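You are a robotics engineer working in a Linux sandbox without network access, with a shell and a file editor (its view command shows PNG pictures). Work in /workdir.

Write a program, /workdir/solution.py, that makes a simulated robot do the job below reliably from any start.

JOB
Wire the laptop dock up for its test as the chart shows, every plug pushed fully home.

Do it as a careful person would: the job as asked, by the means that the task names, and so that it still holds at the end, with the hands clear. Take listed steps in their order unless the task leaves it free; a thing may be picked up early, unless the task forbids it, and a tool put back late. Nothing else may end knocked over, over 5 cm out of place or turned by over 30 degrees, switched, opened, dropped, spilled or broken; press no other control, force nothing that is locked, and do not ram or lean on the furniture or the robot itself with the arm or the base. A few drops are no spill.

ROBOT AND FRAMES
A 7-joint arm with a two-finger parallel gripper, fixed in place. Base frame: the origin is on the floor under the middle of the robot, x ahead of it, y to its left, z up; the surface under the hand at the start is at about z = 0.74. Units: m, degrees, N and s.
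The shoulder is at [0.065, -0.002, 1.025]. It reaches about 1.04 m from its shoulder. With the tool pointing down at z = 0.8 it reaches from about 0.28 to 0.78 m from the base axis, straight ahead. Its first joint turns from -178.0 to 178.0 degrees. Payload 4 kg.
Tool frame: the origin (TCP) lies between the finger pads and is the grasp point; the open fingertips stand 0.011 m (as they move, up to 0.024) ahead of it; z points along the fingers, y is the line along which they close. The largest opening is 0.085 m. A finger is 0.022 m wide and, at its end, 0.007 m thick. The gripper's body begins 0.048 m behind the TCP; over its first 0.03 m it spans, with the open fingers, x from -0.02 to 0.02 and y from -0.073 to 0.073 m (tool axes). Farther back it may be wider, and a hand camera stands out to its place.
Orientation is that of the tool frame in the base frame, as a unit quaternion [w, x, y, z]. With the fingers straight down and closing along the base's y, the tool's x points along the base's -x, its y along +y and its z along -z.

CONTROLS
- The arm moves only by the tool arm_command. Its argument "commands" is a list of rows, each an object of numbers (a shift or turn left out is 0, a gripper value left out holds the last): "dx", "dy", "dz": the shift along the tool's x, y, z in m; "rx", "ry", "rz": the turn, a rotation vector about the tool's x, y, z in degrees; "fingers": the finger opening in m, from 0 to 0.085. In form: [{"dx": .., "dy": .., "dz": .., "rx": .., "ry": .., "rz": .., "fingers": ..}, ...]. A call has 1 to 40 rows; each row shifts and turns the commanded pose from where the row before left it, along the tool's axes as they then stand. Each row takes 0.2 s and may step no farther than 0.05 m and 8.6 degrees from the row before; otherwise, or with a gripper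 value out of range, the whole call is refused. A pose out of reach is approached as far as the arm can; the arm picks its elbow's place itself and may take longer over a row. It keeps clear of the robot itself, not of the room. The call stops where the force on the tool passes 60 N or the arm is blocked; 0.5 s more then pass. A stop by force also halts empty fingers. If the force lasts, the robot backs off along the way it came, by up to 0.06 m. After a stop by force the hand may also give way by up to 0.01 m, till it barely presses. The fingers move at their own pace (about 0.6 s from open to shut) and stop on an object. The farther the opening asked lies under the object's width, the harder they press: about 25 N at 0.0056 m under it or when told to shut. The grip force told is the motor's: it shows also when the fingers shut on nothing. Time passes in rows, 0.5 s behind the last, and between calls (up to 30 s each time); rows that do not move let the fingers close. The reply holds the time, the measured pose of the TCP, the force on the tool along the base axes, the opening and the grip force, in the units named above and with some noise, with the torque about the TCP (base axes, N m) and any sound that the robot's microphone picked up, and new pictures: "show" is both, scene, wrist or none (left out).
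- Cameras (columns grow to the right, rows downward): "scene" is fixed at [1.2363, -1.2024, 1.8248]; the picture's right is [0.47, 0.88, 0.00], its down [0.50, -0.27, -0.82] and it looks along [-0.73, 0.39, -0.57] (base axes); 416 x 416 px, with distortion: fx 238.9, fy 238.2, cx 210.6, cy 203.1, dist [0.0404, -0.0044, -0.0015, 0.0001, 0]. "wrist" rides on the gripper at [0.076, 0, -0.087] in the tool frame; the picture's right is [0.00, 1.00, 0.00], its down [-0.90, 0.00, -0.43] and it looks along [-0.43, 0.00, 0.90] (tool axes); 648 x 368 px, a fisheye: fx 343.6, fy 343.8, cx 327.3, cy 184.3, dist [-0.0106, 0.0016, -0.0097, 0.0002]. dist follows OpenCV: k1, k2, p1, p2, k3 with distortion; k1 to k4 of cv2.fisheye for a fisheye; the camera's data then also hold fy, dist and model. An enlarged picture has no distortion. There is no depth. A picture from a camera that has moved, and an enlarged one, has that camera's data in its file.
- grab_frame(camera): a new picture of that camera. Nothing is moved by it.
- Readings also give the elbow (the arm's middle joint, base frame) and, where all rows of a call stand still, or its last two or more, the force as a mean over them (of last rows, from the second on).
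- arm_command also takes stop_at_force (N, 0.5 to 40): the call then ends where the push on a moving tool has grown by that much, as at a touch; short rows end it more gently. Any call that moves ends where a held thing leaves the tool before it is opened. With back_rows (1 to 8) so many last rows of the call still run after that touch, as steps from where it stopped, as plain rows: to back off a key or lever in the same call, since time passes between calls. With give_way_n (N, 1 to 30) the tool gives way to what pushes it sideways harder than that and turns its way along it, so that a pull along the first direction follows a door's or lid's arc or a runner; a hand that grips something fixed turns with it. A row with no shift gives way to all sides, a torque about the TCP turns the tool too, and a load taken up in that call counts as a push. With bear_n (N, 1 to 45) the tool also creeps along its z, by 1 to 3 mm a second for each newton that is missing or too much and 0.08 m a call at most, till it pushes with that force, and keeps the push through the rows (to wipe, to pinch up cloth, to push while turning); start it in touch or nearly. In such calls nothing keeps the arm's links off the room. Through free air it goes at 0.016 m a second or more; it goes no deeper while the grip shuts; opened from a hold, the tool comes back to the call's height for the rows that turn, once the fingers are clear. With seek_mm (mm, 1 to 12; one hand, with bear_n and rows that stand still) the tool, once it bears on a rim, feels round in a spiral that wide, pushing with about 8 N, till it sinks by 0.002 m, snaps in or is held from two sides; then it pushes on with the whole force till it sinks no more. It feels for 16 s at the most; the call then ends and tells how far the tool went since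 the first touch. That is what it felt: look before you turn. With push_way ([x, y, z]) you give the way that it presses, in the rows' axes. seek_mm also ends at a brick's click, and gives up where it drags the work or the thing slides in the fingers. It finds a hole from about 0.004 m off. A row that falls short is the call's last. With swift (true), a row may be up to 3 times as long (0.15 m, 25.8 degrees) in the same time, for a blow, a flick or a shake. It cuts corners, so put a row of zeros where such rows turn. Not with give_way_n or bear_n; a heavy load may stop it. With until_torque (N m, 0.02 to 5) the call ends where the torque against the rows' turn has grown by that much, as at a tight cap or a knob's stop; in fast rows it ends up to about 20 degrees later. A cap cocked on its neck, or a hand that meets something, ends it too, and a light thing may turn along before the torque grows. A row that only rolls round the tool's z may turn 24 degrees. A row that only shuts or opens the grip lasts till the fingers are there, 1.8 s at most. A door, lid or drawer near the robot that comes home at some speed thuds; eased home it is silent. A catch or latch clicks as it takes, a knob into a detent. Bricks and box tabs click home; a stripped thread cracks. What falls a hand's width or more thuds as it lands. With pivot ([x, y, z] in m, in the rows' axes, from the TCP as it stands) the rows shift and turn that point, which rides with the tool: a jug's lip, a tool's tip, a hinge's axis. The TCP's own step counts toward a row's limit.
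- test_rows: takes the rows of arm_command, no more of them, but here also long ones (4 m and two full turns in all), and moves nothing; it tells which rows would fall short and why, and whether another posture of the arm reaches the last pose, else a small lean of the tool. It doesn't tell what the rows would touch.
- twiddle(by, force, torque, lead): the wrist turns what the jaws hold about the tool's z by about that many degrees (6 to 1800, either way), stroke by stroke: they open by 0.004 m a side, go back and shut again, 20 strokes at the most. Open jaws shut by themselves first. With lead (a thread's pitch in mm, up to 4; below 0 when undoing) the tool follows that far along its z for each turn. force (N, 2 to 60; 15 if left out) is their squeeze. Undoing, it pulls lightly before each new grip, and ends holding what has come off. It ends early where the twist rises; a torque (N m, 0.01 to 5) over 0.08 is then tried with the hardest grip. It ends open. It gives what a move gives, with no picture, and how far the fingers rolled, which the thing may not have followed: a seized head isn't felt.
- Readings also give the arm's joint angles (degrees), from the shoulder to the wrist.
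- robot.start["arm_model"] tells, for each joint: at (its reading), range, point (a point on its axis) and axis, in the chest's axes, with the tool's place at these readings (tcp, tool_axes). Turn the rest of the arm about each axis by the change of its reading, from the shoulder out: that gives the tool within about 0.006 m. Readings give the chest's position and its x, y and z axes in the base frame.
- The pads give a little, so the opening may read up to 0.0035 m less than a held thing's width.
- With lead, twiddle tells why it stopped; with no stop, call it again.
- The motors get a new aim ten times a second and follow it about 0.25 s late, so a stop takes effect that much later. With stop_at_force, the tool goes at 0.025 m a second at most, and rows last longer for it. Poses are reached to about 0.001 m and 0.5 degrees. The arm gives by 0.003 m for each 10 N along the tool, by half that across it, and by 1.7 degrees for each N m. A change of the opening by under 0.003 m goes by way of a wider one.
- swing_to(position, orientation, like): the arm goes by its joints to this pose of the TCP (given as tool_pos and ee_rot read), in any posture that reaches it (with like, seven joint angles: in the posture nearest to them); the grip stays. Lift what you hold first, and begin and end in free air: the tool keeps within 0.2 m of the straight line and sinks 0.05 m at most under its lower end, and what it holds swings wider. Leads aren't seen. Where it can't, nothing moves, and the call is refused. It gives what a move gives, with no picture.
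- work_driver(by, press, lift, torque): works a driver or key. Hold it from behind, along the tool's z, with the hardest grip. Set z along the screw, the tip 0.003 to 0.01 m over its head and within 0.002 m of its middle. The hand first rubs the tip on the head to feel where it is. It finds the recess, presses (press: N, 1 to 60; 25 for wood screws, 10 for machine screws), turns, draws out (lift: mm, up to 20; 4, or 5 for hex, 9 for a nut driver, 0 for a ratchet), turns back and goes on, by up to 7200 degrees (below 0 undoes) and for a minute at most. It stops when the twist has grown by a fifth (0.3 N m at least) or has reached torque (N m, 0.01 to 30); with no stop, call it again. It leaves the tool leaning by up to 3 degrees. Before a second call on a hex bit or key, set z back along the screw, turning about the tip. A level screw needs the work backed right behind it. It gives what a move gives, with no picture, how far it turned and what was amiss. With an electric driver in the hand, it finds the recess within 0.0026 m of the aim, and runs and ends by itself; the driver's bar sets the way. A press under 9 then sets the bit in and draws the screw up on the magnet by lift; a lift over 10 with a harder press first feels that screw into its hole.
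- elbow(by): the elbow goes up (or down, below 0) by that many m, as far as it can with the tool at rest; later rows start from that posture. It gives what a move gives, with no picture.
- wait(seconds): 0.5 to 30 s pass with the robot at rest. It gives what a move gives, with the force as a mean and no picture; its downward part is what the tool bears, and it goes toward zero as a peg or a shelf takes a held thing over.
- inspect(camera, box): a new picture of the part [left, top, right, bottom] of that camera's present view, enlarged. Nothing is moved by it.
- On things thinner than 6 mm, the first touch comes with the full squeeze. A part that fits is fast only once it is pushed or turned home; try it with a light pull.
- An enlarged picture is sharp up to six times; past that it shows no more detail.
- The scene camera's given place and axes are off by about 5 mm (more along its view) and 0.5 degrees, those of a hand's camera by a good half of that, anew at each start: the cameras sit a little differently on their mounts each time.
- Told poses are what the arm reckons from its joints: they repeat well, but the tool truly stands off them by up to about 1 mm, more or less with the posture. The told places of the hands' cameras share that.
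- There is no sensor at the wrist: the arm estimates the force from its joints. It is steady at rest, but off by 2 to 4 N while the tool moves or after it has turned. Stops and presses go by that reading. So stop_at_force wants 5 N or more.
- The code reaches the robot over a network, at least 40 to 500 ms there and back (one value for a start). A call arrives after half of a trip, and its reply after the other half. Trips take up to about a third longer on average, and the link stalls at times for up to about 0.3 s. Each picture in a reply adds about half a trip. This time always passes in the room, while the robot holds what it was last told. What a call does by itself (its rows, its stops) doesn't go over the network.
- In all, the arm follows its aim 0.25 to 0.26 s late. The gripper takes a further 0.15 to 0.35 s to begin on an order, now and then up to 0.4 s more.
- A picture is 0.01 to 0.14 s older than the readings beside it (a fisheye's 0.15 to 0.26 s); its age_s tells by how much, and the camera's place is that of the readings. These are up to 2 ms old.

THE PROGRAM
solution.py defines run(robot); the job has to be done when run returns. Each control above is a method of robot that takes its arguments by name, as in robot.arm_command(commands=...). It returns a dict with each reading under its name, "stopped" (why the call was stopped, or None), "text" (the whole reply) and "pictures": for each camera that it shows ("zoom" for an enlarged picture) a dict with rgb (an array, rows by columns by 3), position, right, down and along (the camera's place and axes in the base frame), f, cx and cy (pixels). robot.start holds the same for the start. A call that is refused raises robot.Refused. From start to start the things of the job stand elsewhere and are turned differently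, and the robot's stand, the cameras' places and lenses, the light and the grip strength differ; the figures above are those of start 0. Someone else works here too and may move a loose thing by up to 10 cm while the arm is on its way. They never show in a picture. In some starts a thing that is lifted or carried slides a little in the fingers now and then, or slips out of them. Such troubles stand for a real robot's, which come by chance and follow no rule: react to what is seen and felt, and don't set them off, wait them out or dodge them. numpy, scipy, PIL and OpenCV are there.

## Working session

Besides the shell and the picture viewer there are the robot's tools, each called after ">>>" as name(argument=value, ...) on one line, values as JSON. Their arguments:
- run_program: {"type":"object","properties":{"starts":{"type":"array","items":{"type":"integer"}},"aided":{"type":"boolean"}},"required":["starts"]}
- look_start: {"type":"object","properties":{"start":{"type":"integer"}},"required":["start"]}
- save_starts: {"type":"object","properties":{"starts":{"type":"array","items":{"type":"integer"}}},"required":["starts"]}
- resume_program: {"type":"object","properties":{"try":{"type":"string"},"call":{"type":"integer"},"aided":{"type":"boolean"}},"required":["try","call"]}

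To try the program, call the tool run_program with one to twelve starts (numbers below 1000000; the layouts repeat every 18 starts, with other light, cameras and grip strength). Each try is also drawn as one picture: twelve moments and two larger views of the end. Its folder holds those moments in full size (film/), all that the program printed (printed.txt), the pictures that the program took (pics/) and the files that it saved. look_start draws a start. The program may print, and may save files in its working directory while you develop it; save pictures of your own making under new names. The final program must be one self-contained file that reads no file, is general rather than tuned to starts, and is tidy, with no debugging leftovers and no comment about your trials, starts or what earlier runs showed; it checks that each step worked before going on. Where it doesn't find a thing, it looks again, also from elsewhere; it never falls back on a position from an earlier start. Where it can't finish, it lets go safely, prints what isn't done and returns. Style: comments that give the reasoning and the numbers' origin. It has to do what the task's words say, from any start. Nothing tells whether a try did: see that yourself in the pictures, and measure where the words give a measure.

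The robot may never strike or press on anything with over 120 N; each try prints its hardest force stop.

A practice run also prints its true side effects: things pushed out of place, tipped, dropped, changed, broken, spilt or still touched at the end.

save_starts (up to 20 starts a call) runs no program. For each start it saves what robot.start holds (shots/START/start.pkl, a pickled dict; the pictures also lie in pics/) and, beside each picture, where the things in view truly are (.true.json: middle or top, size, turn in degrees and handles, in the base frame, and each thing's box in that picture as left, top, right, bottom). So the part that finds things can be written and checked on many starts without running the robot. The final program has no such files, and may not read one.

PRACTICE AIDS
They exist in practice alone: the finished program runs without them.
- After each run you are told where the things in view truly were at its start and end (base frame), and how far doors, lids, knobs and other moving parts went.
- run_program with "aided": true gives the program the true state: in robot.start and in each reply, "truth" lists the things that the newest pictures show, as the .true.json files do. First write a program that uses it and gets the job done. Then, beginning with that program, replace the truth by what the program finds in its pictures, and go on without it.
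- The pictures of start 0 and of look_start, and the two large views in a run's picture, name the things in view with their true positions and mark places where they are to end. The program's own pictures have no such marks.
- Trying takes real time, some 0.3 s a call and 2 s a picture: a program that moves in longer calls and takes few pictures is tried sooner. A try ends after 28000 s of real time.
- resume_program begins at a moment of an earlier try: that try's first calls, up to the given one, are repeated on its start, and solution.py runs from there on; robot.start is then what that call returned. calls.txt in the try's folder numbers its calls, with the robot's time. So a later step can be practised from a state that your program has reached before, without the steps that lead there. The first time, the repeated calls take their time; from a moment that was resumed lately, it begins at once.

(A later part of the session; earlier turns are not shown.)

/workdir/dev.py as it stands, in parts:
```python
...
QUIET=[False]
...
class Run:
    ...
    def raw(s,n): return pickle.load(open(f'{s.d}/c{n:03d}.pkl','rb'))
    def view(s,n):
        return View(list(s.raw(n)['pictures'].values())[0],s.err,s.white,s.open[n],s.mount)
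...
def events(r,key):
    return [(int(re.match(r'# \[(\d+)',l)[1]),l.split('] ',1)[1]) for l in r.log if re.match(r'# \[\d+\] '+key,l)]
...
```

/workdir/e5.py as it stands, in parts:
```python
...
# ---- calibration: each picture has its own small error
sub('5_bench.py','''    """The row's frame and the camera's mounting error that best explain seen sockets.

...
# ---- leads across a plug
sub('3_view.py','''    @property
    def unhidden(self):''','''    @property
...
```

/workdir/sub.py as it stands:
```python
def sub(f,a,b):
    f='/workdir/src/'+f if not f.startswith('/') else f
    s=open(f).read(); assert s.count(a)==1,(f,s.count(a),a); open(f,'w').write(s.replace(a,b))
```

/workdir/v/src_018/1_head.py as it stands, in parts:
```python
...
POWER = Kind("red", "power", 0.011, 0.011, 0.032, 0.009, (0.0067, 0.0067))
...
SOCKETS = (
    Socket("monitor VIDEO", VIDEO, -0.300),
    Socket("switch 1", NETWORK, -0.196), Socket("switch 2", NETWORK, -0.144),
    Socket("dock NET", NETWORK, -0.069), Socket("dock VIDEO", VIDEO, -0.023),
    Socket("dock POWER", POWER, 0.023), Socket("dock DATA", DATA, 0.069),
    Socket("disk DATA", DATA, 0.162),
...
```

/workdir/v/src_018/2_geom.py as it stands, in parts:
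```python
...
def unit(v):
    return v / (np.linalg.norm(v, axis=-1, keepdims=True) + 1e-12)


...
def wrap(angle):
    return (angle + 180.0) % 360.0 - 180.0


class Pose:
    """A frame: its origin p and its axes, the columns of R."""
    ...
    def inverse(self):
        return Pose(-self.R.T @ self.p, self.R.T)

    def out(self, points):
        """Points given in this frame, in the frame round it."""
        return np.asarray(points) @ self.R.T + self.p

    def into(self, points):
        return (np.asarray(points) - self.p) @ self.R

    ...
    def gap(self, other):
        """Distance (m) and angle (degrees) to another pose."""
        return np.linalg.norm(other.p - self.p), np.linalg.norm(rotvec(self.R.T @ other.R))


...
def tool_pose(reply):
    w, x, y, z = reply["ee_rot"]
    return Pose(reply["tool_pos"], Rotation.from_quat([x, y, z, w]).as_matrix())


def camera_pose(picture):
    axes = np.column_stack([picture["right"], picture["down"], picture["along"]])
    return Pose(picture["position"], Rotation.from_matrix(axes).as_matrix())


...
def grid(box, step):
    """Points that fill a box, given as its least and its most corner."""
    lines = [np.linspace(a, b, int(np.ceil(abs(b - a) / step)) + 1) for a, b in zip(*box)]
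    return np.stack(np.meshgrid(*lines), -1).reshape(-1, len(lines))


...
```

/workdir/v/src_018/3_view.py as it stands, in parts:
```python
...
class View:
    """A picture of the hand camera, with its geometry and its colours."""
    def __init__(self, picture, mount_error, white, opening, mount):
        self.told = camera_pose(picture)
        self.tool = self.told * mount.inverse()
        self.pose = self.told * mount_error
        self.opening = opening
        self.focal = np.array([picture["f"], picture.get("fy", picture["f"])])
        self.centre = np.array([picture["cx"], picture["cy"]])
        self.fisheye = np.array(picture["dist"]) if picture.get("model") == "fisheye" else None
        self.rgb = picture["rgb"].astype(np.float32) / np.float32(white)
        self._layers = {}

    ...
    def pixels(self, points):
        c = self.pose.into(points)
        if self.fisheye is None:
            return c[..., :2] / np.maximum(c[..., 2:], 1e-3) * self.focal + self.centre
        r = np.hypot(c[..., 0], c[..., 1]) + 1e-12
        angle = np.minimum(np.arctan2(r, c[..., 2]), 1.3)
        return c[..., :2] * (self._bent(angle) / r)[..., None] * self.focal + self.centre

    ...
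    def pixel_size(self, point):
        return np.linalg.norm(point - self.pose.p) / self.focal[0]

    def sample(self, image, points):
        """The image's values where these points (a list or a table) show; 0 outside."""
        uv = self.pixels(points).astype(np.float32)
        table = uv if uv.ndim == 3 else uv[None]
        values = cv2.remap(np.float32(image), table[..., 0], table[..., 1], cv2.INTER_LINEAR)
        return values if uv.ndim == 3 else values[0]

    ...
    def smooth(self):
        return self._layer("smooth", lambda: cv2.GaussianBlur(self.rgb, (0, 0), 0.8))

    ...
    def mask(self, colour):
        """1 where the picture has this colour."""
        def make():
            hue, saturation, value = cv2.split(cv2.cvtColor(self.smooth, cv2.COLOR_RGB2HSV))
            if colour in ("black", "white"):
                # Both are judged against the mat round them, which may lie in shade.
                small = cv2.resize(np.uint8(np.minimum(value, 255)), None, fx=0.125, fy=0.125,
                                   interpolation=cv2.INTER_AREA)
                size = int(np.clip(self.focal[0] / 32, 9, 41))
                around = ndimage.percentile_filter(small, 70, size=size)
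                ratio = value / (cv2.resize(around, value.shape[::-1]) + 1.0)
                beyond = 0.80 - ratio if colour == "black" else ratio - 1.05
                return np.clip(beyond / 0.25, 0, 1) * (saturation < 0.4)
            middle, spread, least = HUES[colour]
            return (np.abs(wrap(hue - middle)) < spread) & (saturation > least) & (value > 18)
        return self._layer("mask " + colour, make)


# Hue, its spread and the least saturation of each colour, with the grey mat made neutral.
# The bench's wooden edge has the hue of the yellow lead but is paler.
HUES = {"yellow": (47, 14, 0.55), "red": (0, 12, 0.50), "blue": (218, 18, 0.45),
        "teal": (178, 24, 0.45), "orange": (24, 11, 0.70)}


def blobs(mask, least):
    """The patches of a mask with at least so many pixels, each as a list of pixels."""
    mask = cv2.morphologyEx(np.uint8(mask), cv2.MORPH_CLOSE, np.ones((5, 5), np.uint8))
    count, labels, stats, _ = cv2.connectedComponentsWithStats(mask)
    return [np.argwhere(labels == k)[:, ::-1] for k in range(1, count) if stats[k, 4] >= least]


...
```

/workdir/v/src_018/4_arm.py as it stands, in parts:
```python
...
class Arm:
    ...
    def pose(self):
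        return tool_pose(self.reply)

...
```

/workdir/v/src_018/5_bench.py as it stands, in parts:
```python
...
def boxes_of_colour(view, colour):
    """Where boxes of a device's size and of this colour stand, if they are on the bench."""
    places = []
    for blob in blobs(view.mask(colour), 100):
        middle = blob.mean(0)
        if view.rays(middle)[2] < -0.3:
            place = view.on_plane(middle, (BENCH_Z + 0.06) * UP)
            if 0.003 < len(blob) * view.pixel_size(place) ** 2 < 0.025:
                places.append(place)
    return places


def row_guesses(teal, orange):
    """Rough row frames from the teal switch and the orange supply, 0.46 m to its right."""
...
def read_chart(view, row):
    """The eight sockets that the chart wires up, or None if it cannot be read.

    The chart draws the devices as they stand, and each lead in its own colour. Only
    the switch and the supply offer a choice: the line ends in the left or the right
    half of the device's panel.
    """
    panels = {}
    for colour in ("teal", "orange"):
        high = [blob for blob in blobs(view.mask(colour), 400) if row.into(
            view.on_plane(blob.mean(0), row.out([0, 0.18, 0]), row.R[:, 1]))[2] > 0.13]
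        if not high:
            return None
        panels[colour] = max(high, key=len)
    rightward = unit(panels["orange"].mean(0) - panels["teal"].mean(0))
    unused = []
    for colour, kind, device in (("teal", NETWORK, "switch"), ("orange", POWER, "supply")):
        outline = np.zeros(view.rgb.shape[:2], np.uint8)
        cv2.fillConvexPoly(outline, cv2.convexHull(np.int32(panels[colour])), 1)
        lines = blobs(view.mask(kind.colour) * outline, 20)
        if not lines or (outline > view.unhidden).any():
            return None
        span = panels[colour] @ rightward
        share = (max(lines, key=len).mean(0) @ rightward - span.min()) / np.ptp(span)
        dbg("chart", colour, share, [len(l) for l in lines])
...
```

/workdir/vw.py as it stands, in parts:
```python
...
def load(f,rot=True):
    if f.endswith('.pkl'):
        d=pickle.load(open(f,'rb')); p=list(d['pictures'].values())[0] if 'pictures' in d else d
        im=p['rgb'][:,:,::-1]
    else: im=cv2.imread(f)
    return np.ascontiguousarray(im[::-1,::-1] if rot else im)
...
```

>>> save_starts(starts=[2100,2101,2102,2103,2104,2105,2106,2107,2108,2109,2110,2111,2112,2113,2114,2115,2116,2117,2118,2119])

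```text
shots/2100: start.pkl, pics/000_scene.true.json, pics/000_wrist.true.json
shots/2101: start.pkl, pics/000_scene.true.json, pics/000_wrist.true.json
shots/2102: start.pkl, pics/000_scene.true.json, pics/000_wrist.true.json
shots/2103: start.pkl, pics/000_scene.true.json, pics/000_wrist.true.json
shots/2104: start.pkl, pics/000_scene.true.json, pics/000_wrist.true.json
shots/2105: start.pkl, pics/000_scene.true.json, pics/000_wrist.true.json
shots/2106: start.pkl, pics/000_scene.true.json, pics/000_wrist.true.json
shots/2107: start.pkl, pics/000_scene.true.json, pics/000_wrist.true.json
shots/2108: start.pkl, pics/000_scene.true.json, pics/000_wrist.true.json
shots/2109: start.pkl, pics/000_scene.true.json, pics/000_wrist.true.json
shots/2110: start.pkl, pics/000_scene.true.json, pics/000_wrist.true.json
shots/2111: start.pkl, pics/000_scene.true.json, pics/000_wrist.true.json
shots/2112: start.pkl, pics/000_scene.true.json, pics/000_wrist.true.json
shots/2113: start.pkl, pics/000_scene.true.json, pics/000_wrist.true.json
shots/2114: start.pkl, pics/000_scene.true.json, pics/000_wrist.true.json
shots/2115: start.pkl, pics/000_scene.true.json, pics/000_wrist.true.json
shots/2116: start.pkl, pics/000_scene.true.json, pics/000_wrist.true.json
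shots/2117: start.pkl, pics/000_scene.true.json, pics/000_wrist.true.json
shots/2118: start.pkl, pics/000_scene.true.json, pics/000_wrist.true.json
shots/2119: start.pkl, pics/000_scene.true.json, pics/000_wrist.true.json
```

>>> save_starts(starts=[2120,2121,2122,2123,2124,2125,2126,2127,2128,2129,2130,2131,2132,2133,2134,2135,2136,2137,2138,2139])

```text
shots/2120: start.pkl, pics/000_scene.true.json, pics/000_wrist.true.json
shots/2121: start.pkl, pics/000_scene.true.json, pics/000_wrist.true.json
shots/2122: start.pkl, pics/000_scene.true.json, pics/000_wrist.true.json
shots/2123: start.pkl, pics/000_scene.true.json, pics/000_wrist.true.json
shots/2124: start.pkl, pics/000_scene.true.json, pics/000_wrist.true.json
shots/2125: start.pkl, pics/000_scene.true.json, pics/000_wrist.true.json
shots/2126: start.pkl, pics/000_scene.true.json, pics/000_wrist.true.json
shots/2127: start.pkl, pics/000_scene.true.json, pics/000_wrist.true.json
shots/2128: start.pkl, pics/000_scene.true.json, pics/000_wrist.true.json
shots/2129: start.pkl, pics/000_scene.true.json, pics/000_wrist.true.json
shots/2130: start.pkl, pics/000_scene.true.json, pics/000_wrist.true.json
shots/2131: start.pkl, pics/000_scene.true.json, pics/000_wrist.true.json
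shots/2132: start.pkl, pics/000_scene.true.json, pics/000_wrist.true.json
shots/2133: start.pkl, pics/000_scene.true.json, pics/000_wrist.true.json
shots/2134: start.pkl, pics/000_scene.true.json, pics/000_wrist.true.json
shots/2135: start.pkl, pics/000_scene.true.json, pics/000_wrist.true.json
shots/2136: start.pkl, pics/000_scene.true.json, pics/000_wrist.true.json
shots/2137: start.pkl, pics/000_scene.true.json, pics/000_wrist.true.json
shots/2138: start.pkl, pics/000_scene.true.json, pics/000_wrist.true.json
shots/2139: start.pkl, pics/000_scene.true.json, pics/000_wrist.true.json
```

>>> save_starts(starts=[2140,2141,2142,2143,2144,2145,2146,2147,2148,2149,2150,2151,2152,2153,2154,2155,2156,2157,2158,2159])

```text
shots/2140: start.pkl, pics/000_scene.true.json, pics/000_wrist.true.json
shots/2141: start.pkl, pics/000_scene.true.json, pics/000_wrist.true.json
shots/2142: start.pkl, pics/000_scene.true.json, pics/000_wrist.true.json
shots/2143: start.pkl, pics/000_scene.true.json, pics/000_wrist.true.json
shots/2144: start.pkl, pics/000_scene.true.json, pics/000_wrist.true.json
shots/2145: start.pkl, pics/000_scene.true.json, pics/000_wrist.true.json
shots/2146: start.pkl, pics/000_scene.true.json, pics/000_wrist.true.json
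shots/2147: start.pkl, pics/000_scene.true.json, pics/000_wrist.true.json
shots/2148: start.pkl, pics/000_scene.true.json, pics/000_wrist.true.json
shots/2149: start.pkl, pics/000_scene.true.json, pics/000_wrist.true.json
shots/2150: start.pkl, pics/000_scene.true.json, pics/000_wrist.true.json
shots/2151: start.pkl, pics/000_scene.true.json, pics/000_wrist.true.json
shots/2152: start.pkl, pics/000_scene.true.json, pics/000_wrist.true.json
shots/2153: start.pkl, pics/000_scene.true.json, pics/000_wrist.true.json
shots/2154: start.pkl, pics/000_scene.true.json, pics/000_wrist.true.json
shots/2155: start.pkl, pics/000_scene.true.json, pics/000_wrist.true.json
shots/2156: start.pkl, pics/000_scene.true.json, pics/000_wrist.true.json
shots/2157: start.pkl, pics/000_scene.true.json, pics/000_wrist.true.json
shots/2158: start.pkl, pics/000_scene.true.json, pics/000_wrist.true.json
shots/2159: start.pkl, pics/000_scene.true.json, pics/000_wrist.true.json
```

>>> save_starts(starts=[2160,2161,2162,2163,2164,2165,2166,2167,2168,2169,2170,2171,2172,2173,2174,2175,2176,2177,2178,2179])

```text
shots/2160: start.pkl, pics/000_scene.true.json, pics/000_wrist.true.json
shots/2161: start.pkl, pics/000_scene.true.json, pics/000_wrist.true.json
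shots/2162: start.pkl, pics/000_scene.true.json, pics/000_wrist.true.json
shots/2163: start.pkl, pics/000_scene.true.json, pics/000_wrist.true.json
shots/2164: start.pkl, pics/000_scene.true.json, pics/000_wrist.true.json
shots/2165: start.pkl, pics/000_scene.true.json, pics/000_wrist.true.json
shots/2166: start.pkl, pics/000_scene.true.json, pics/000_wrist.true.json
shots/2167: start.pkl, pics/000_scene.true.json, pics/000_wrist.true.json
shots/2168: start.pkl, pics/000_scene.true.json, pics/000_wrist.true.json
shots/2169: start.pkl, pics/000_scene.true.json, pics/000_wrist.true.json
shots/2170: start.pkl, pics/000_scene.true.json, pics/000_wrist.true.json
shots/2171: start.pkl, pics/000_scene.true.json, pics/000_wrist.true.json
shots/2172: start.pkl, pics/000_scene.true.json, pics/000_wrist.true.json
shots/2173: start.pkl, pics/000_scene.true.json, pics/000_wrist.true.json
shots/2174: start.pkl, pics/000_scene.true.json, pics/000_wrist.true.json
shots/2175: start.pkl, pics/000_scene.true.json, pics/000_wrist.true.json
shots/2176: start.pkl, pics/000_scene.true.json, pics/000_wrist.true.json
shots/2177: start.pkl, pics/000_scene.true.json, pics/000_wrist.true.json
shots/2178: start.pkl, pics/000_scene.true.json, pics/000_wrist.true.json
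shots/2179: start.pkl, pics/000_scene.true.json, pics/000_wrist.true.json
```

>>> save_starts(starts=[2180,2181,2182,2183,2184,2185,2186,2187,2188,2189,2190,2191,2192,2193,2194,2195,2196,2197,2198,2199])

```text
shots/2180: start.pkl, pics/000_scene.true.json, pics/000_wrist.true.json
shots/2181: start.pkl, pics/000_scene.true.json, pics/000_wrist.true.json
shots/2182: start.pkl, pics/000_scene.true.json, pics/000_wrist.true.json
shots/2183: start.pkl, pics/000_scene.true.json, pics/000_wrist.true.json
shots/2184: start.pkl, pics/000_scene.true.json, pics/000_wrist.true.json
shots/2185: start.pkl, pics/000_scene.true.json, pics/000_wrist.true.json
shots/2186: start.pkl, pics/000_scene.true.json, pics/000_wrist.true.json
shots/2187: start.pkl, pics/000_scene.true.json, pics/000_wrist.true.json
shots/2188: start.pkl, pics/000_scene.true.json, pics/000_wrist.true.json
shots/2189: start.pkl, pics/000_scene.true.json, pics/000_wrist.true.json
shots/2190: start.pkl, pics/000_scene.true.json, pics/000_wrist.true.json
shots/2191: start.pkl, pics/000_scene.true.json, pics/000_wrist.true.json
shots/2192: start.pkl, pics/000_scene.true.json, pics/000_wrist.true.json
shots/2193: start.pkl, pics/000_scene.true.json, pics/000_wrist.true.json
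shots/2194: start.pkl, pics/000_scene.true.json, pics/000_wrist.true.json
shots/2195: start.pkl, pics/000_scene.true.json, pics/000_wrist.true.json
shots/2196: start.pkl, pics/000_scene.true.json, pics/000_wrist.true.json
shots/2197: start.pkl, pics/000_scene.true.json, pics/000_wrist.true.json
shots/2198: start.pkl, pics/000_scene.true.json, pics/000_wrist.true.json
shots/2199: start.pkl, pics/000_scene.true.json, pics/000_wrist.true.json
```

```bash
cd /workdir && cat > t30.py <<'EOF'
from dev import *
rows={}
for d in glob.glob('runs/022*')+glob.glob('runs/023*')+glob.glob('runs/009*'):
    rows[int(d.split('start')[1])%18]=Run(d).row
def stat(s,st):
    pic=st['pictures']['wrist']; mount=tool_pose(st).inverse()*camera_pose(pic)
    v=View(pic,Pose(np.zeros(3),np.eye(3)),np.ones(3),0.085,mount); row=rows[s%18]
    P=row.out(grid([[-0.4,-0.23,0],[0.4,-0.03,0]],0.004)); ok=(v.sample(v.unhidden,P)>0.99)&(v.pose.into(P)[:,2]>0.05)
    if ok.sum()<200: return None
    g=np.median(v.sample(v.rgb,P)[ok],0); uv=np.int32(np.round(v.pixels(P)[ok])); L=v.rgb[...,1]
    n=np.median(np.abs((L-cv2.GaussianBlur(L,(0,0),1.5))[uv[:,1],uv[:,0]]))*1.48
    a=ndimage.gaussian_gradient_magnitude(L,0.7); b=ndimage.gaussian_gradient_magnitude(L,2.0)
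    return [s,g.mean(),*(g/g.mean()),n,np.percentile(a,99.7)/np.percentile(b,99.7),np.percentile(v.rgb.mean(2),1),(pic['rgb'].min(2)>250).mean()]
A=[stat(int(d.split('/')[1]),pickle.load(open(d+'/start.pkl','rb'))) for d in glob.glob('shots/2???')]
A=np.array([a for a in A if a]); np.save('v/light.npy',A)
seen={int(d.split('start')[1]):d for d in sorted(sum([glob.glob(f'runs/{k}*') for k in ('008','009','010','022','023')],[]))}
B=[stat(s,pickle.load(open(d+'/c000.pkl','rb'))) for s,d in seen.items()]; B=np.array([a for a in B if a])
np.set_printoptions(precision=2)
print(len(A),len(B)); print('start grey r g b noise sharp dark clip'); print(np.percentile(A,[0,2,10,50,90,98,100],axis=0)); print(np.percentile(B,[0,10,50,90,100],axis=0)); print(B[B[:,0]==1021])
for c,name in enumerate('grey r g b noise sharp'.split(),1):
    o=np.argsort(A[:,c]); print(name,'low',[(int(A[i,0]),round(float(A[i,c]),2)) for i in o[:5]],'high',[(int(A[i,0]),round(float(A[i,c]),2)) for i in o[-5:]])
EOF
python3 t30.py
```

```text
200 52
start grey r g b noise sharp dark clip
[[2000.     95.75    0.93    0.99    0.88    0.91    1.69    7.67    0.  ]
 [2003.98  115.87    0.97    0.99    0.89    0.94    1.74   10.32    0.  ]
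 [2019.9   132.53    0.99    1.      0.92    1.06    1.85   12.63    0.  ]
 [2099.5   149.25    1.03    1.01    0.96    1.63    2.1    19.      0.  ]
 [2179.1   174.53    1.07    1.02    1.      2.66    2.38   28.67    0.  ]
 [2195.02  189.38    1.1     1.03    1.02    2.91    2.5    32.69    0.02]
 [2199.    225.65    1.13    1.04    1.04    2.98    2.62   37.33    0.05]]
[[   0.    113.71    0.97    0.99    0.82    0.94    1.7    10.      0.  ]
 [   5.1   123.57    0.99    1.      0.92    1.04    1.96   12.33    0.  ]
 [  33.5   148.63    1.03    1.01    0.95    1.79    2.24   21.33    0.  ]
 [1017.9   174.01    1.08    1.03    0.99    2.69    2.42   29.13    0.  ]
 [1023.    217.78    1.17    1.03    1.01    3.22    2.63   42.88    0.07]]
[[1021.    201.98    1.03    1.01    0.96    1.69    2.25   42.88    0.07]]
grey low [(2135, 95.75), (2163, 108.23), (2117, 112.68), (2027, 114.83), (2124, 115.9)] high [(2005, 189.38), (2164, 189.71), (2119, 190.65), (2120, 193.11), (2050, 225.65)]
r low [(2092, 0.93), (2189, 0.96), (2140, 0.97), (2172, 0.97), (2120, 0.97)] high [(2135, 1.1), (2072, 1.1), (2158, 1.1), (2047, 1.11), (2040, 1.13)]
g low [(2158, 0.99), (2007, 0.99), (2119, 0.99), (2047, 0.99), (2040, 0.99)] high [(2053, 1.03), (2182, 1.03), (2037, 1.03), (2187, 1.04), (2140, 1.04)]
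b low [(2040, 0.88), (2135, 0.88), (2181, 0.89), (2069, 0.89), (2042, 0.89)] high [(2148, 1.02), (2163, 1.02), (2189, 1.03), (2153, 1.03), (2092, 1.04)]
noise low [(2107, 0.91), (2194, 0.93), (2161, 0.94), (2188, 0.94), (2143, 0.94)] high [(2093, 2.91), (2060, 2.92), (2094, 2.97), (2022, 2.98), (2041, 2.98)]
sharp low [(2063, 1.69), (2016, 1.7), (2106, 1.72), (2175, 1.73), (2077, 1.74)] high [(2076, 2.5), (2089, 2.5), (2129, 2.52), (2154, 2.54), (2128, 2.62)]
```

```bash
cd /workdir && python3 - <<'EOF'
import cv2,vw,pickle,numpy as np
ims=[]
for s in (2050,2120,2119,2135,2092,2040):
    im=np.ascontiguousarray(pickle.load(open(f'shots/{s}/start.pkl','rb'))['pictures']['wrist']['rgb'][::-1,::-1,::-1]); cv2.putText(im,str(s),(250,20),0,0.7,(255,0,255),2); ims.append(im)
cv2.imwrite('v/a.png',vw.grid(ims,2))
EOF
```

```text
(no output)
```

View /workdir/v/a.png

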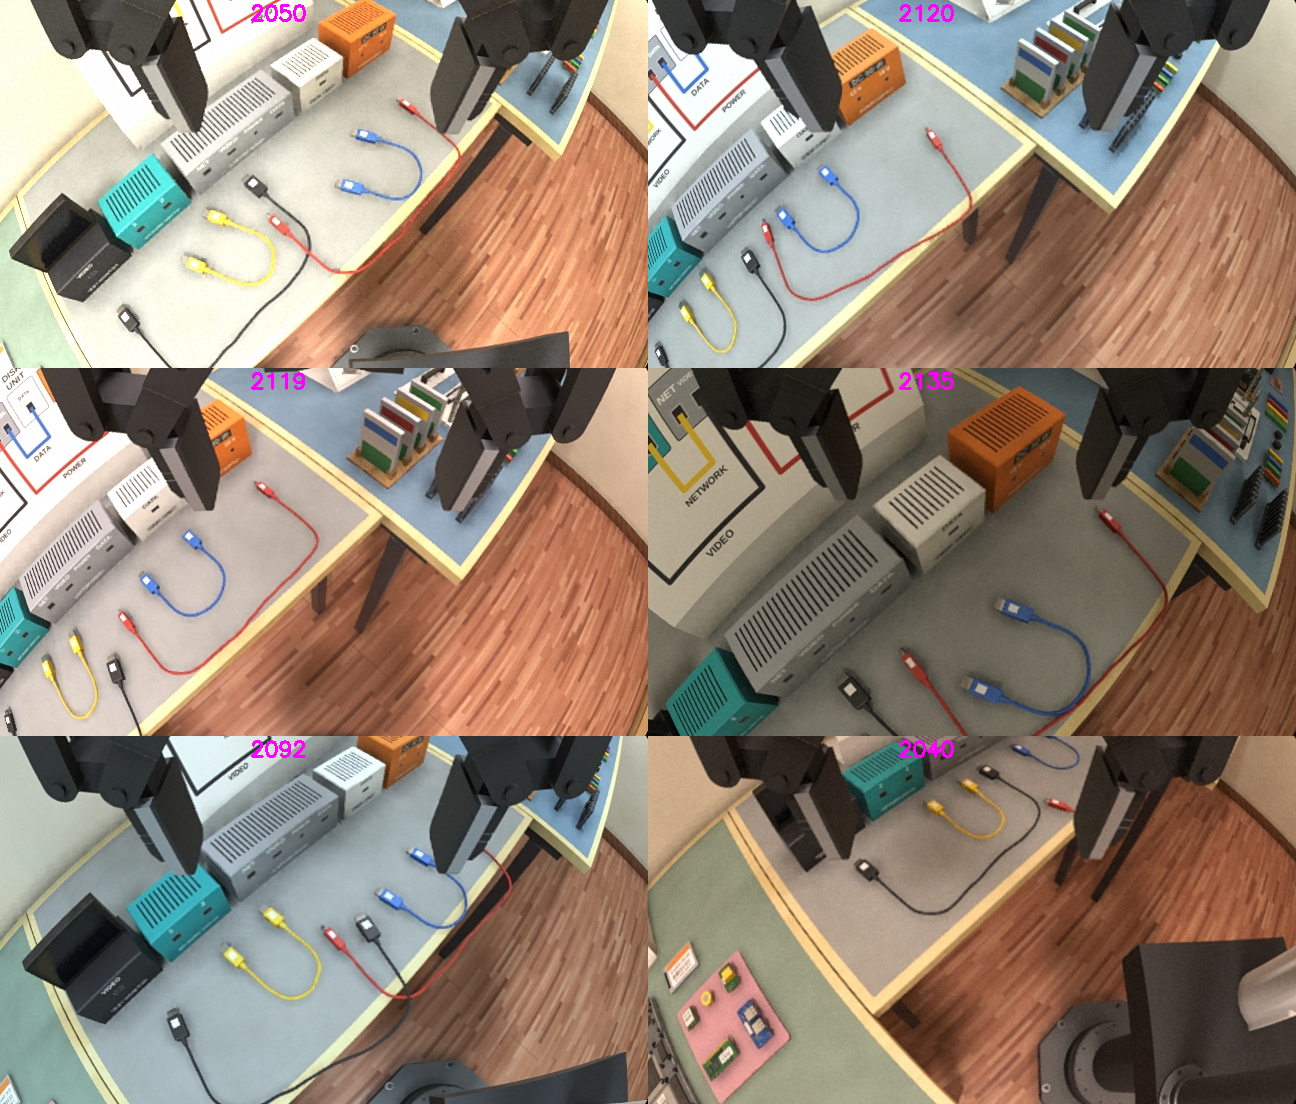

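```bash
cd /workdir && python3 -c "
import json; d=json.load(open('shots/2050/pics/000_wrist.true.json')); print(str(d)[:900])"; cat > t31.py <<'EOF'
from dev import *
import json
rows={}
for d in glob.glob('runs/022*')+glob.glob('runs/023*')+glob.glob('runs/009*'):
    rows[int(d.split('start')[1])%18]=Run(d).row
L={int(a[0]):a for a in np.load('v/light.npy')}
S={}
def add(n,s,v,P,lo=12):
    ok=(v.sample(v.unhidden,P)>0.99)&(v.pose.into(P)[:,2]>0.05)
    if ok.mean()<0.95: return
    c=np.median(v.sample(v.smooth,P)[ok],0); h=cv2.cvtColor(np.float32([[c]]),cv2.COLOR_RGB2HSV)[0,0]
    S.setdefault(n,[]).append([s,wrap(h[0]) if n=='red' else h[0],h[1],h[2]])
miss=[]
for s,a in L.items():
    st=pickle.load(open(f'shots/{s}/start.pkl','rb')); pic=st['pictures']['wrist']; mount=tool_pose(st).inverse()*camera_pose(pic); row=rows[s%18]
    v=View(pic,Pose(np.zeros(3),np.eye(3)),np.ones(3),0.085,mount)
    for n,box,mid in (('orange',[[0.235,0.002,0.088],[0.34,0.010,0.088]],[0.288,0.03,0.06]),('teal',[[-0.22,0.002,0.07],[-0.12,0.010,0.07]],[-0.17,0.03,0.06])):
        add(n,s,v,row.out(grid(box,0.002)))
        P=row.out(grid([np.array(mid)-[0.07,0.04,0.06],np.array(mid)+[0.07,0.05,0.04]],0.02))
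        if (v.sample(v.unhidden,P)>0.99).all():
            B=boxes_of_colour(v,n); e=min([np.linalg.norm((row.into(b)-mid)[:2]) for b in B],default=9); miss.append((n,s,round(e,3),len(B)))
for n,A in S.items():
    A=np.array(A); print(n,len(A)); print(np.percentile(A[:,1:],[0,3,50,97,100],axis=0).T.round(2), A[A[:,2].argmin(),0])
print(len(miss),[m for m in miss if m[2]>0.03],Counter((m[0],m[3]) for m in miss))
EOF
python3 t31.py
```

```text
{'time_s': 0.0, 'things': [{'name': 'yellow network lead', 'centre': [0.301, 0.356, 0.743], 'corners': [[0.268, 0.341, 0.742], [0.319, 0.326, 0.742], [0.351, 0.388, 0.746], [0.28, 0.411, 0.746]], 'top_z': 0.746, 'box': [373, 81, 441, 146]}, {'name': 'yellow network plug', 'centre': [0.287, 0.432, 0.746], 'size': [0.015, 0.013, 0.048], 'yaw': -18.0, 'tilt': 90, 'foot_top_z': [0.74, 0.753], 'box': [436, 93, 468, 113]}, {'name': 'yellow network plug', 'centre': [0.358, 0.408, 0.746], 'size': [0.015, 0.013, 0.048], 'yaw': -18.0, 'tilt': 90, 'foot_top_z': [0.74, 0.753], 'box': [415, 141, 448, 159]}, {'name': 'black video lead', 'centre': [0.237, 0.364, 0.742], 'corners': [[0.131, 0.427, 0.742], [0.327, 0.274, 0.742], [0.394, 0.337, 0.745], [0.182, 0.514, 0.745]], 'top_z': 0.745, 'box': [335, -19, 522, 173]}, {'name': 'black video plug', 'centre': [0.196, 0.532, 0.745], 'size': [0.02, 0.011, 0
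teal 128
[[173.45 174.71 179.99 185.87 187.87]
 [  0.53   0.56   0.62   0.67   0.69]
 [105.81 117.06 154.71 193.14 242.55]] 2118.0
orange 23
[[ 22.82  23.18  24.21  27.76  29.98]
 [  0.71   0.72   0.75   0.78   0.79]
 [163.31 168.07 212.48 246.87 254.43]] 2160.0
59 [] Counter({('teal', 1): 39, ('teal', 2): 16, ('orange', 2): 3, ('orange', 1): 1})
```

```bash
cd /workdir && python3 - <<'EOF'
from sub import sub
sub('3_view.py','''            middle, spread, least = HUES[colour]
            return (np.abs(wrap(hue - middle)) < spread) & (saturation > least) & (value > 18)
''','''            middle, spread, weak, strong, most = HUES[colour]
            vivid = self.smooth[..., weak] < most * self.smooth[..., strong]
            return (np.abs(wrap(hue - middle)) < spread) & vivid & (value > 18)
''')
sub('3_view.py','''# Hue, its spread and the least saturation of each colour, with the grey mat made neutral.
# The bench's wooden edge has the hue of the yellow lead but is paler.
HUES = {"yellow": (47, 14, 0.55), "red": (0, 12, 0.50), "blue": (218, 18, 0.45),
        "teal": (178, 24, 0.45), "orange": (24, 11, 0.70)}
''','''# For each colour: its hue and the spread of that, then a weak and a strong channel and the most
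# that their ratio may be. The bench's wooden edge and the floor are like yellow and orange, but
# paler. Overexposure, which strikes the chart first, shifts these two hues toward 60.
HUES = {"yellow": (51, 18, 2, 0, 0.45), "red": (0, 12, 1, 0, 0.52), "blue": (218, 18, 0, 2, 0.55),
        "teal": (178, 24, 0, 1, 0.58), "orange": (25, 11, 2, 1, 0.56), "printed orange": (32, 18, 2, 1, 0.65)}
''')
sub('5_bench.py','''    for colour in ("teal", "orange"):
        high''','''    for colour in ("teal", "printed orange"):
        high''')
sub('5_bench.py','''unit(panels["orange"].mean(0)''','''unit(panels["printed orange"].mean(0)''')
sub('5_bench.py','''("orange", POWER, "supply")''','''("printed orange", POWER, "supply")''')
EOF
cat > t32.py <<'EOF'
# survey + chart under synthetic camera changes
from dev import *
from multiprocessing import Pool
QUIET[0]=True
def alter(pic,gain,gamma,warm):
    x=(pic['rgb']/255.)**gamma*(150/255)**(1-gamma)*gain*np.array([1+warm,1,1-warm])
    return dict(pic,rgb=np.uint8(np.clip(x*255,0,255)))
def f(d):
    r=Run(d); out=[]
    nm=events(r,'match_row')[0][0]; looks=[n for n in r.pics if n<nm]; nc=min(n for n in r.pics if n>r.ncal)
    v=r.view(nm); grey=np.median(v.sample(v.rgb,r.row.out(grid([[-0.25,-0.12,0],[0.25,-0.04,0]],0.005))))
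    w0=(r.white[0]-r.white[2])/2
    for level_,gamma,warm in [(grey,1,w0)]+list(product((90,150,225),(0.92,1.08),(-0.06,0.15))):
        a=(level_/grey,gamma,warm-w0); w=r.white**gamma*[1+a[2],1,1-a[2]]
        V=lambda n,w,e: View(alter(list(r.raw(n)['pictures'].values())[0],*a),e,w/w.mean(),0.085,r.mount)
        I=Pose(np.zeros(3),np.eye(3)); T=[];O=[]
        for n in looks:
            v=V(n,np.ones(3),I); T+=boxes_of_colour(v,'teal'); O+=boxes_of_colour(v,'orange')
        G=sorted(row_guesses(T,O),key=lambda g:np.hypot(*g.p[:2]))
        e=[g.gap(r.row) for g in G]; ok=[x[0]<0.045 and x[1]<8 for x in e]
        c=read_chart(V(nc,w,r.err),r.row); c=c and {s.name for s in SOCKETS}-{s.name for s in c}=={'switch 1','supply 12 V'}
        out.append((d[5:],(level_ if gamma!=1 else 0,gamma,round(warm,2) if gamma!=1 else 0),'first' if ok[:1]==[True] else 'later' if any(ok) else f'none T{len(T)} O{len(O)}',c))
    return out
X=sum(Pool(2).map(f,sorted(sum([glob.glob(f'runs/{k}*') for k in sys.argv[1:]],[]))),[])
for k in dict.fromkeys(x[1] for x in X):
    print(k,dict(Counter(x[2] for x in X if x[1]==k)),dict(Counter(x[3] for x in X if x[1]==k)),[x[0] for x in X if x[1]==k and (x[2]!='first' or not x[3])][:5])
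EOF
time python3 t32.py 009 010 022 023
```

```text
multiprocessing.pool.RemoteTraceback: 
"""
Traceback (most recent call last):
  File "/workdir/t32.py", line 9, in f
    r=Run(d); out=[]
  File "/workdir/dev.py", line 12, in __init__
    l=[x for x in s.log if ' ROW ' in x][-1]; s.ncal=int(re.match(r'# \[(\d+)',l)[1])
      ~~~~~~~~~~~~~~~~~~~~~~~~~~~~~~~~~~^^^^
IndexError: list index out of range
"""

The above exception was the direct cause of the following exception:

Traceback (most recent call last):
  File "/workdir/t32.py", line 24, in <module>
    X=sum(Pool(2).map(f,sorted(sum([glob.glob(f'runs/{k}*') for k in sys.argv[1:]],[]))),[])
          ~~~~~~~~~~~^^^^^^^^^^^^^^^^^^^^^^^^^^^^^^^^^^^^^^^^^^^^^^^^^^^^^^^^^^^^^^^^^^^
IndexError: list index out of range

real	0m35.024s
user	0m58.140s
sys	0m9.419s
```

```bash
cd /workdir && sed -i 's/^    r=Run(d); out=\[\]/    out=[]\n    try: r=Run(d)\n    except IndexError: return out/' t32.py && time python3 t32.py 009 010 022 023
```

```text
(0, 1, 0) {'first': 46} {True: 46} []
(90, 0.92, -0.06) {'first': 46} {True: 46} []
(90, 0.92, 0.15) {'first': 44, 'none T0 O2': 1, 'none T1 O1': 1} {True: 46} ['010_start16', '023_start1022']
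(90, 1.08, -0.06) {'first': 46} {True: 46} []
(90, 1.08, 0.15) {'first': 43, 'later': 2, 'none T2 O2': 1} {True: 46} ['022_start103', '023_start1015', '023_start1022']
(150, 0.92, -0.06) {'first': 46} {True: 46} []
(150, 0.92, 0.15) {'first': 44, 'none T0 O2': 1, 'none T1 O1': 1} {True: 46} ['010_start16', '023_start1022']
(150, 1.08, -0.06) {'first': 46} {True: 46} []
(150, 1.08, 0.15) {'first': 44, 'none T2 O1': 1, 'none T2 O2': 1} {True: 46} ['022_start108', '023_start1022']
(225, 0.92, -0.06) {'first': 45, 'none T4 O0': 1} {True: 46} ['022_start107']
(225, 0.92, 0.15) {'first': 44, 'none T0 O2': 1, 'none T1 O1': 1} {None: 40, True: 6} ['009_start1', '009_start10', '009_start11', '009_start12', '009_start13']
(225, 1.08, -0.06) {'first': 46} {True: 46} []
(225, 1.08, 0.15) {'first': 44, 'none T2 O0': 1, 'none T2 O2': 1} {True: 20, None: 26} ['009_start11', '009_start13', '009_start2', '009_start3', '009_start5']
real	0m36.866s
user	1m2.082s
sys	0m9.187s
```

```bash
cd /workdir && python3 - <<'EOF'
from sub import sub
sub('3_view.py','''        self.rgb = picture["rgb"].astype(np.float32) / np.float32(white)
''','''        # The colour cast is taken out; the ceiling keeps what is overexposed neutral.
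        self.rgb = np.float32(np.minimum(picture["rgb"] / white, 255 / white.max()))
''')
sub('3_view.py','(32, 18, 2, 1, 0.65)','(40, 25, 2, 1, 0.62)')
EOF
cat > t33.py <<'EOF'
exec(open('t32.py').read().split('def f(d)')[0])
ims=[]
for d,lv,g,warm in (('010_start16',150,.92,.15),('023_start1022',150,.92,.15),('022_start108',150,1.08,.15),('023_start1022',150,1.08,.15),('022_start103',90,1.08,.15),('022_start107',225,.92,-.06)):
    r=Run('runs/'+d); nm=events(r,'match_row')[0][0]; n=[n for n in r.pics if n<nm][-1]
    v=r.view(nm); grey=np.median(v.sample(v.rgb,r.row.out(grid([[-0.25,-0.12,0],[0.25,-0.04,0]],0.005)))); w0=(r.white[0]-r.white[2])/2
    v=View(alter(r.raw(n)['pictures']['wrist'],lv/grey,g,warm-w0),Pose(np.zeros(3),np.eye(3)),np.ones(3),0.085,r.mount); im=bgr(v)
    im[v.mask('teal')>0]=(255,0,0); im[v.mask('orange')>0]=(255,0,255); ims.append(up(im))
    print(d,[r.row.into(b)[:2].round(3) for b in boxes_of_colour(v,'teal')],[r.row.into(b)[:2].round(3) for b in boxes_of_colour(v,'orange')])
cv2.imwrite('v/a.png',vw.grid(ims,2))
EOF
python3 t33.py
```

```text
010_start16 [] [array([0.283, 0.014]), array([0.27 , 0.577])]
023_start1022 [array([-0.168,  0.009])] [array([0.231, 0.007])]
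022_start108 [array([-0.166,  0.017]), array([-0.167,  0.643])] [array([0.283, 0.595])]
023_start1022 [array([-0.168,  0.009]), array([-0.024,  0.6  ])] [array([-0.32 , -0.318]), array([0.231, 0.007])]
022_start103 [array([-0.167,  0.013]), array([-0.168,  0.642])] [array([ 0.205, -0.256]), array([-0.258, -0.265]), array([0.274, 0.026]), array([0.302, 0.658])]
022_start107 [array([-0.169,  0.021]), array([0.004, 0.581])] []
```

View /workdir/v/a.png

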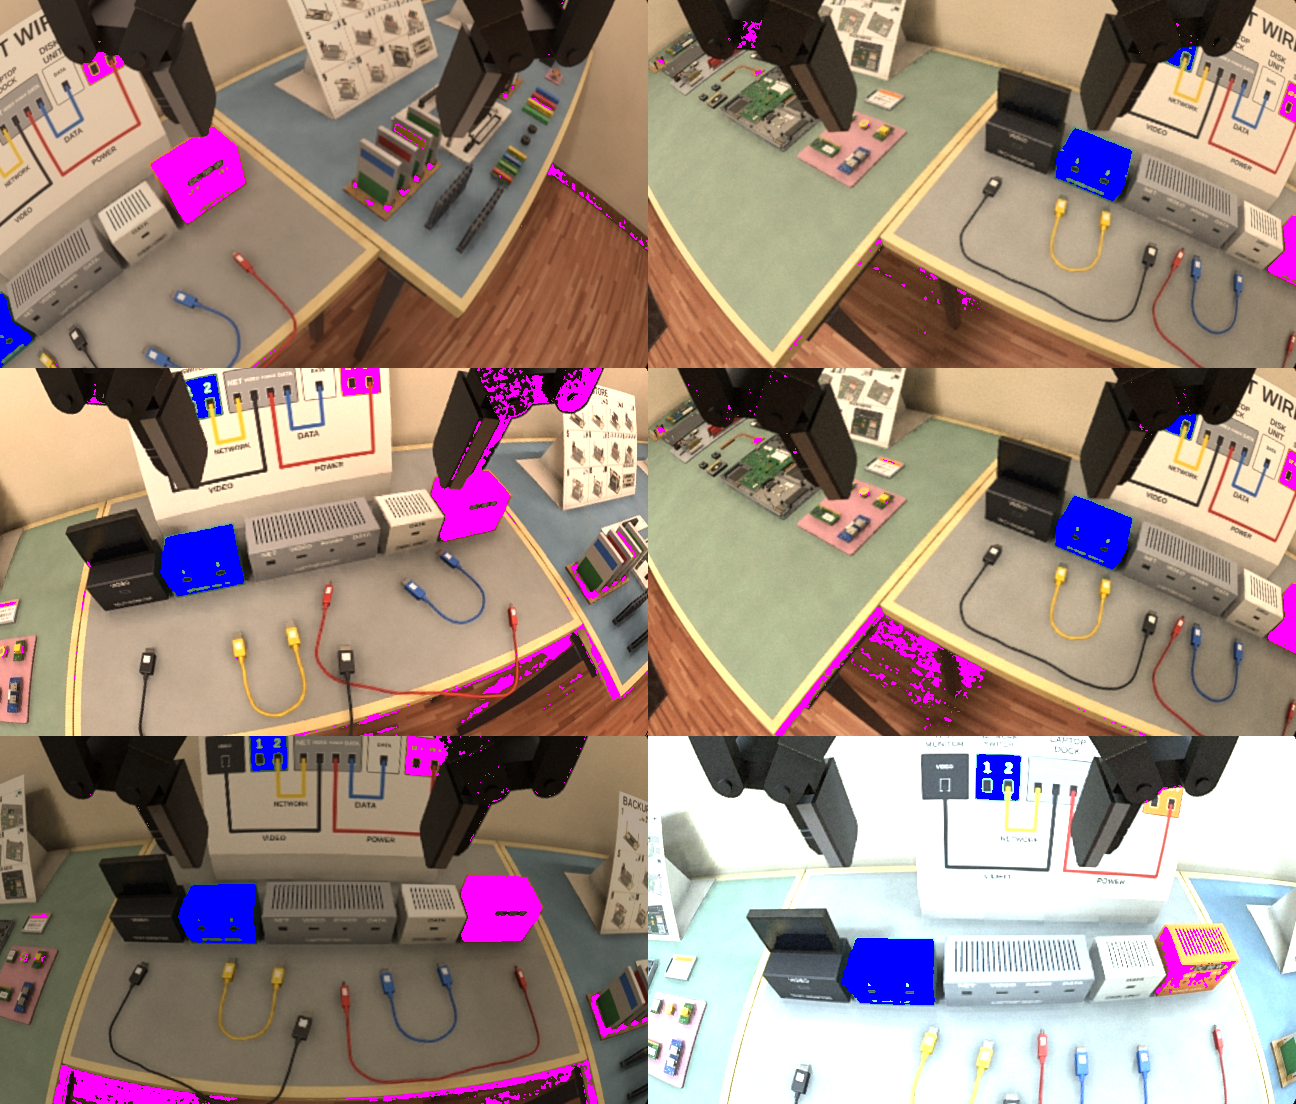

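```bash
cd /workdir && python3 - <<'EOF'
from sub import sub
sub('3_view.py','"orange": (25, 11, 2, 1, 0.56), "printed orange"','"orange": (28, 13, 2, 1, 0.56),\n        "printed orange"')
sub('5_bench.py','''    for blob in blobs(view.mask(colour), 100):
''','''    for blob in blobs(view.mask(colour) * view.unhidden, 100):
''')
sub('5_bench.py','''            if 0.003 < len(blob) * view.pixel_size(place) ** 2 < 0.025:
''','''            compact = blob.var(0).sum() < 0.4 * len(blob)  # 0.17 for a square
            if compact and 0.003 < len(blob) * view.pixel_size(place) ** 2 < 0.025:
''')
EOF
time python3 t32.py 009 010 022 023; ./build.sh
```

```text
(0, 1, 0) {'first': 46} {True: 46} []
(90, 0.92, -0.06) {'first': 46} {True: 46} []
(90, 0.92, 0.15) {'first': 44, 'none T0 O1': 1, 'none T1 O1': 1} {True: 46} ['010_start16', '023_start1022']
(90, 1.08, -0.06) {'first': 46} {True: 46} []
(90, 1.08, 0.15) {'first': 45, 'none T1 O1': 1} {True: 46} ['023_start1022']
(150, 0.92, -0.06) {'first': 46} {True: 46} []
(150, 0.92, 0.15) {'first': 44, 'none T0 O1': 1, 'none T1 O1': 1} {True: 46} ['010_start16', '023_start1022']
(150, 1.08, -0.06) {'first': 46} {True: 46} []
(150, 1.08, 0.15) {'first': 45, 'none T1 O1': 1} {True: 46} ['023_start1022']
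(225, 0.92, -0.06) {'first': 46} {True: 45, None: 1} ['009_start8']
(225, 0.92, 0.15) {'first': 44, 'none T0 O1': 1, 'none T1 O1': 1} {True: 42, None: 4} ['009_start8', '010_start16', '023_start1013', '023_start1014', '023_start1019']
(225, 1.08, -0.06) {'first': 46} {True: 46} []
(225, 1.08, 0.15) {'first': 45, 'none T1 O1': 1} {True: 46} ['023_start1022']
real	0m43.933s
user	1m11.494s
sys	0m11.762s
```

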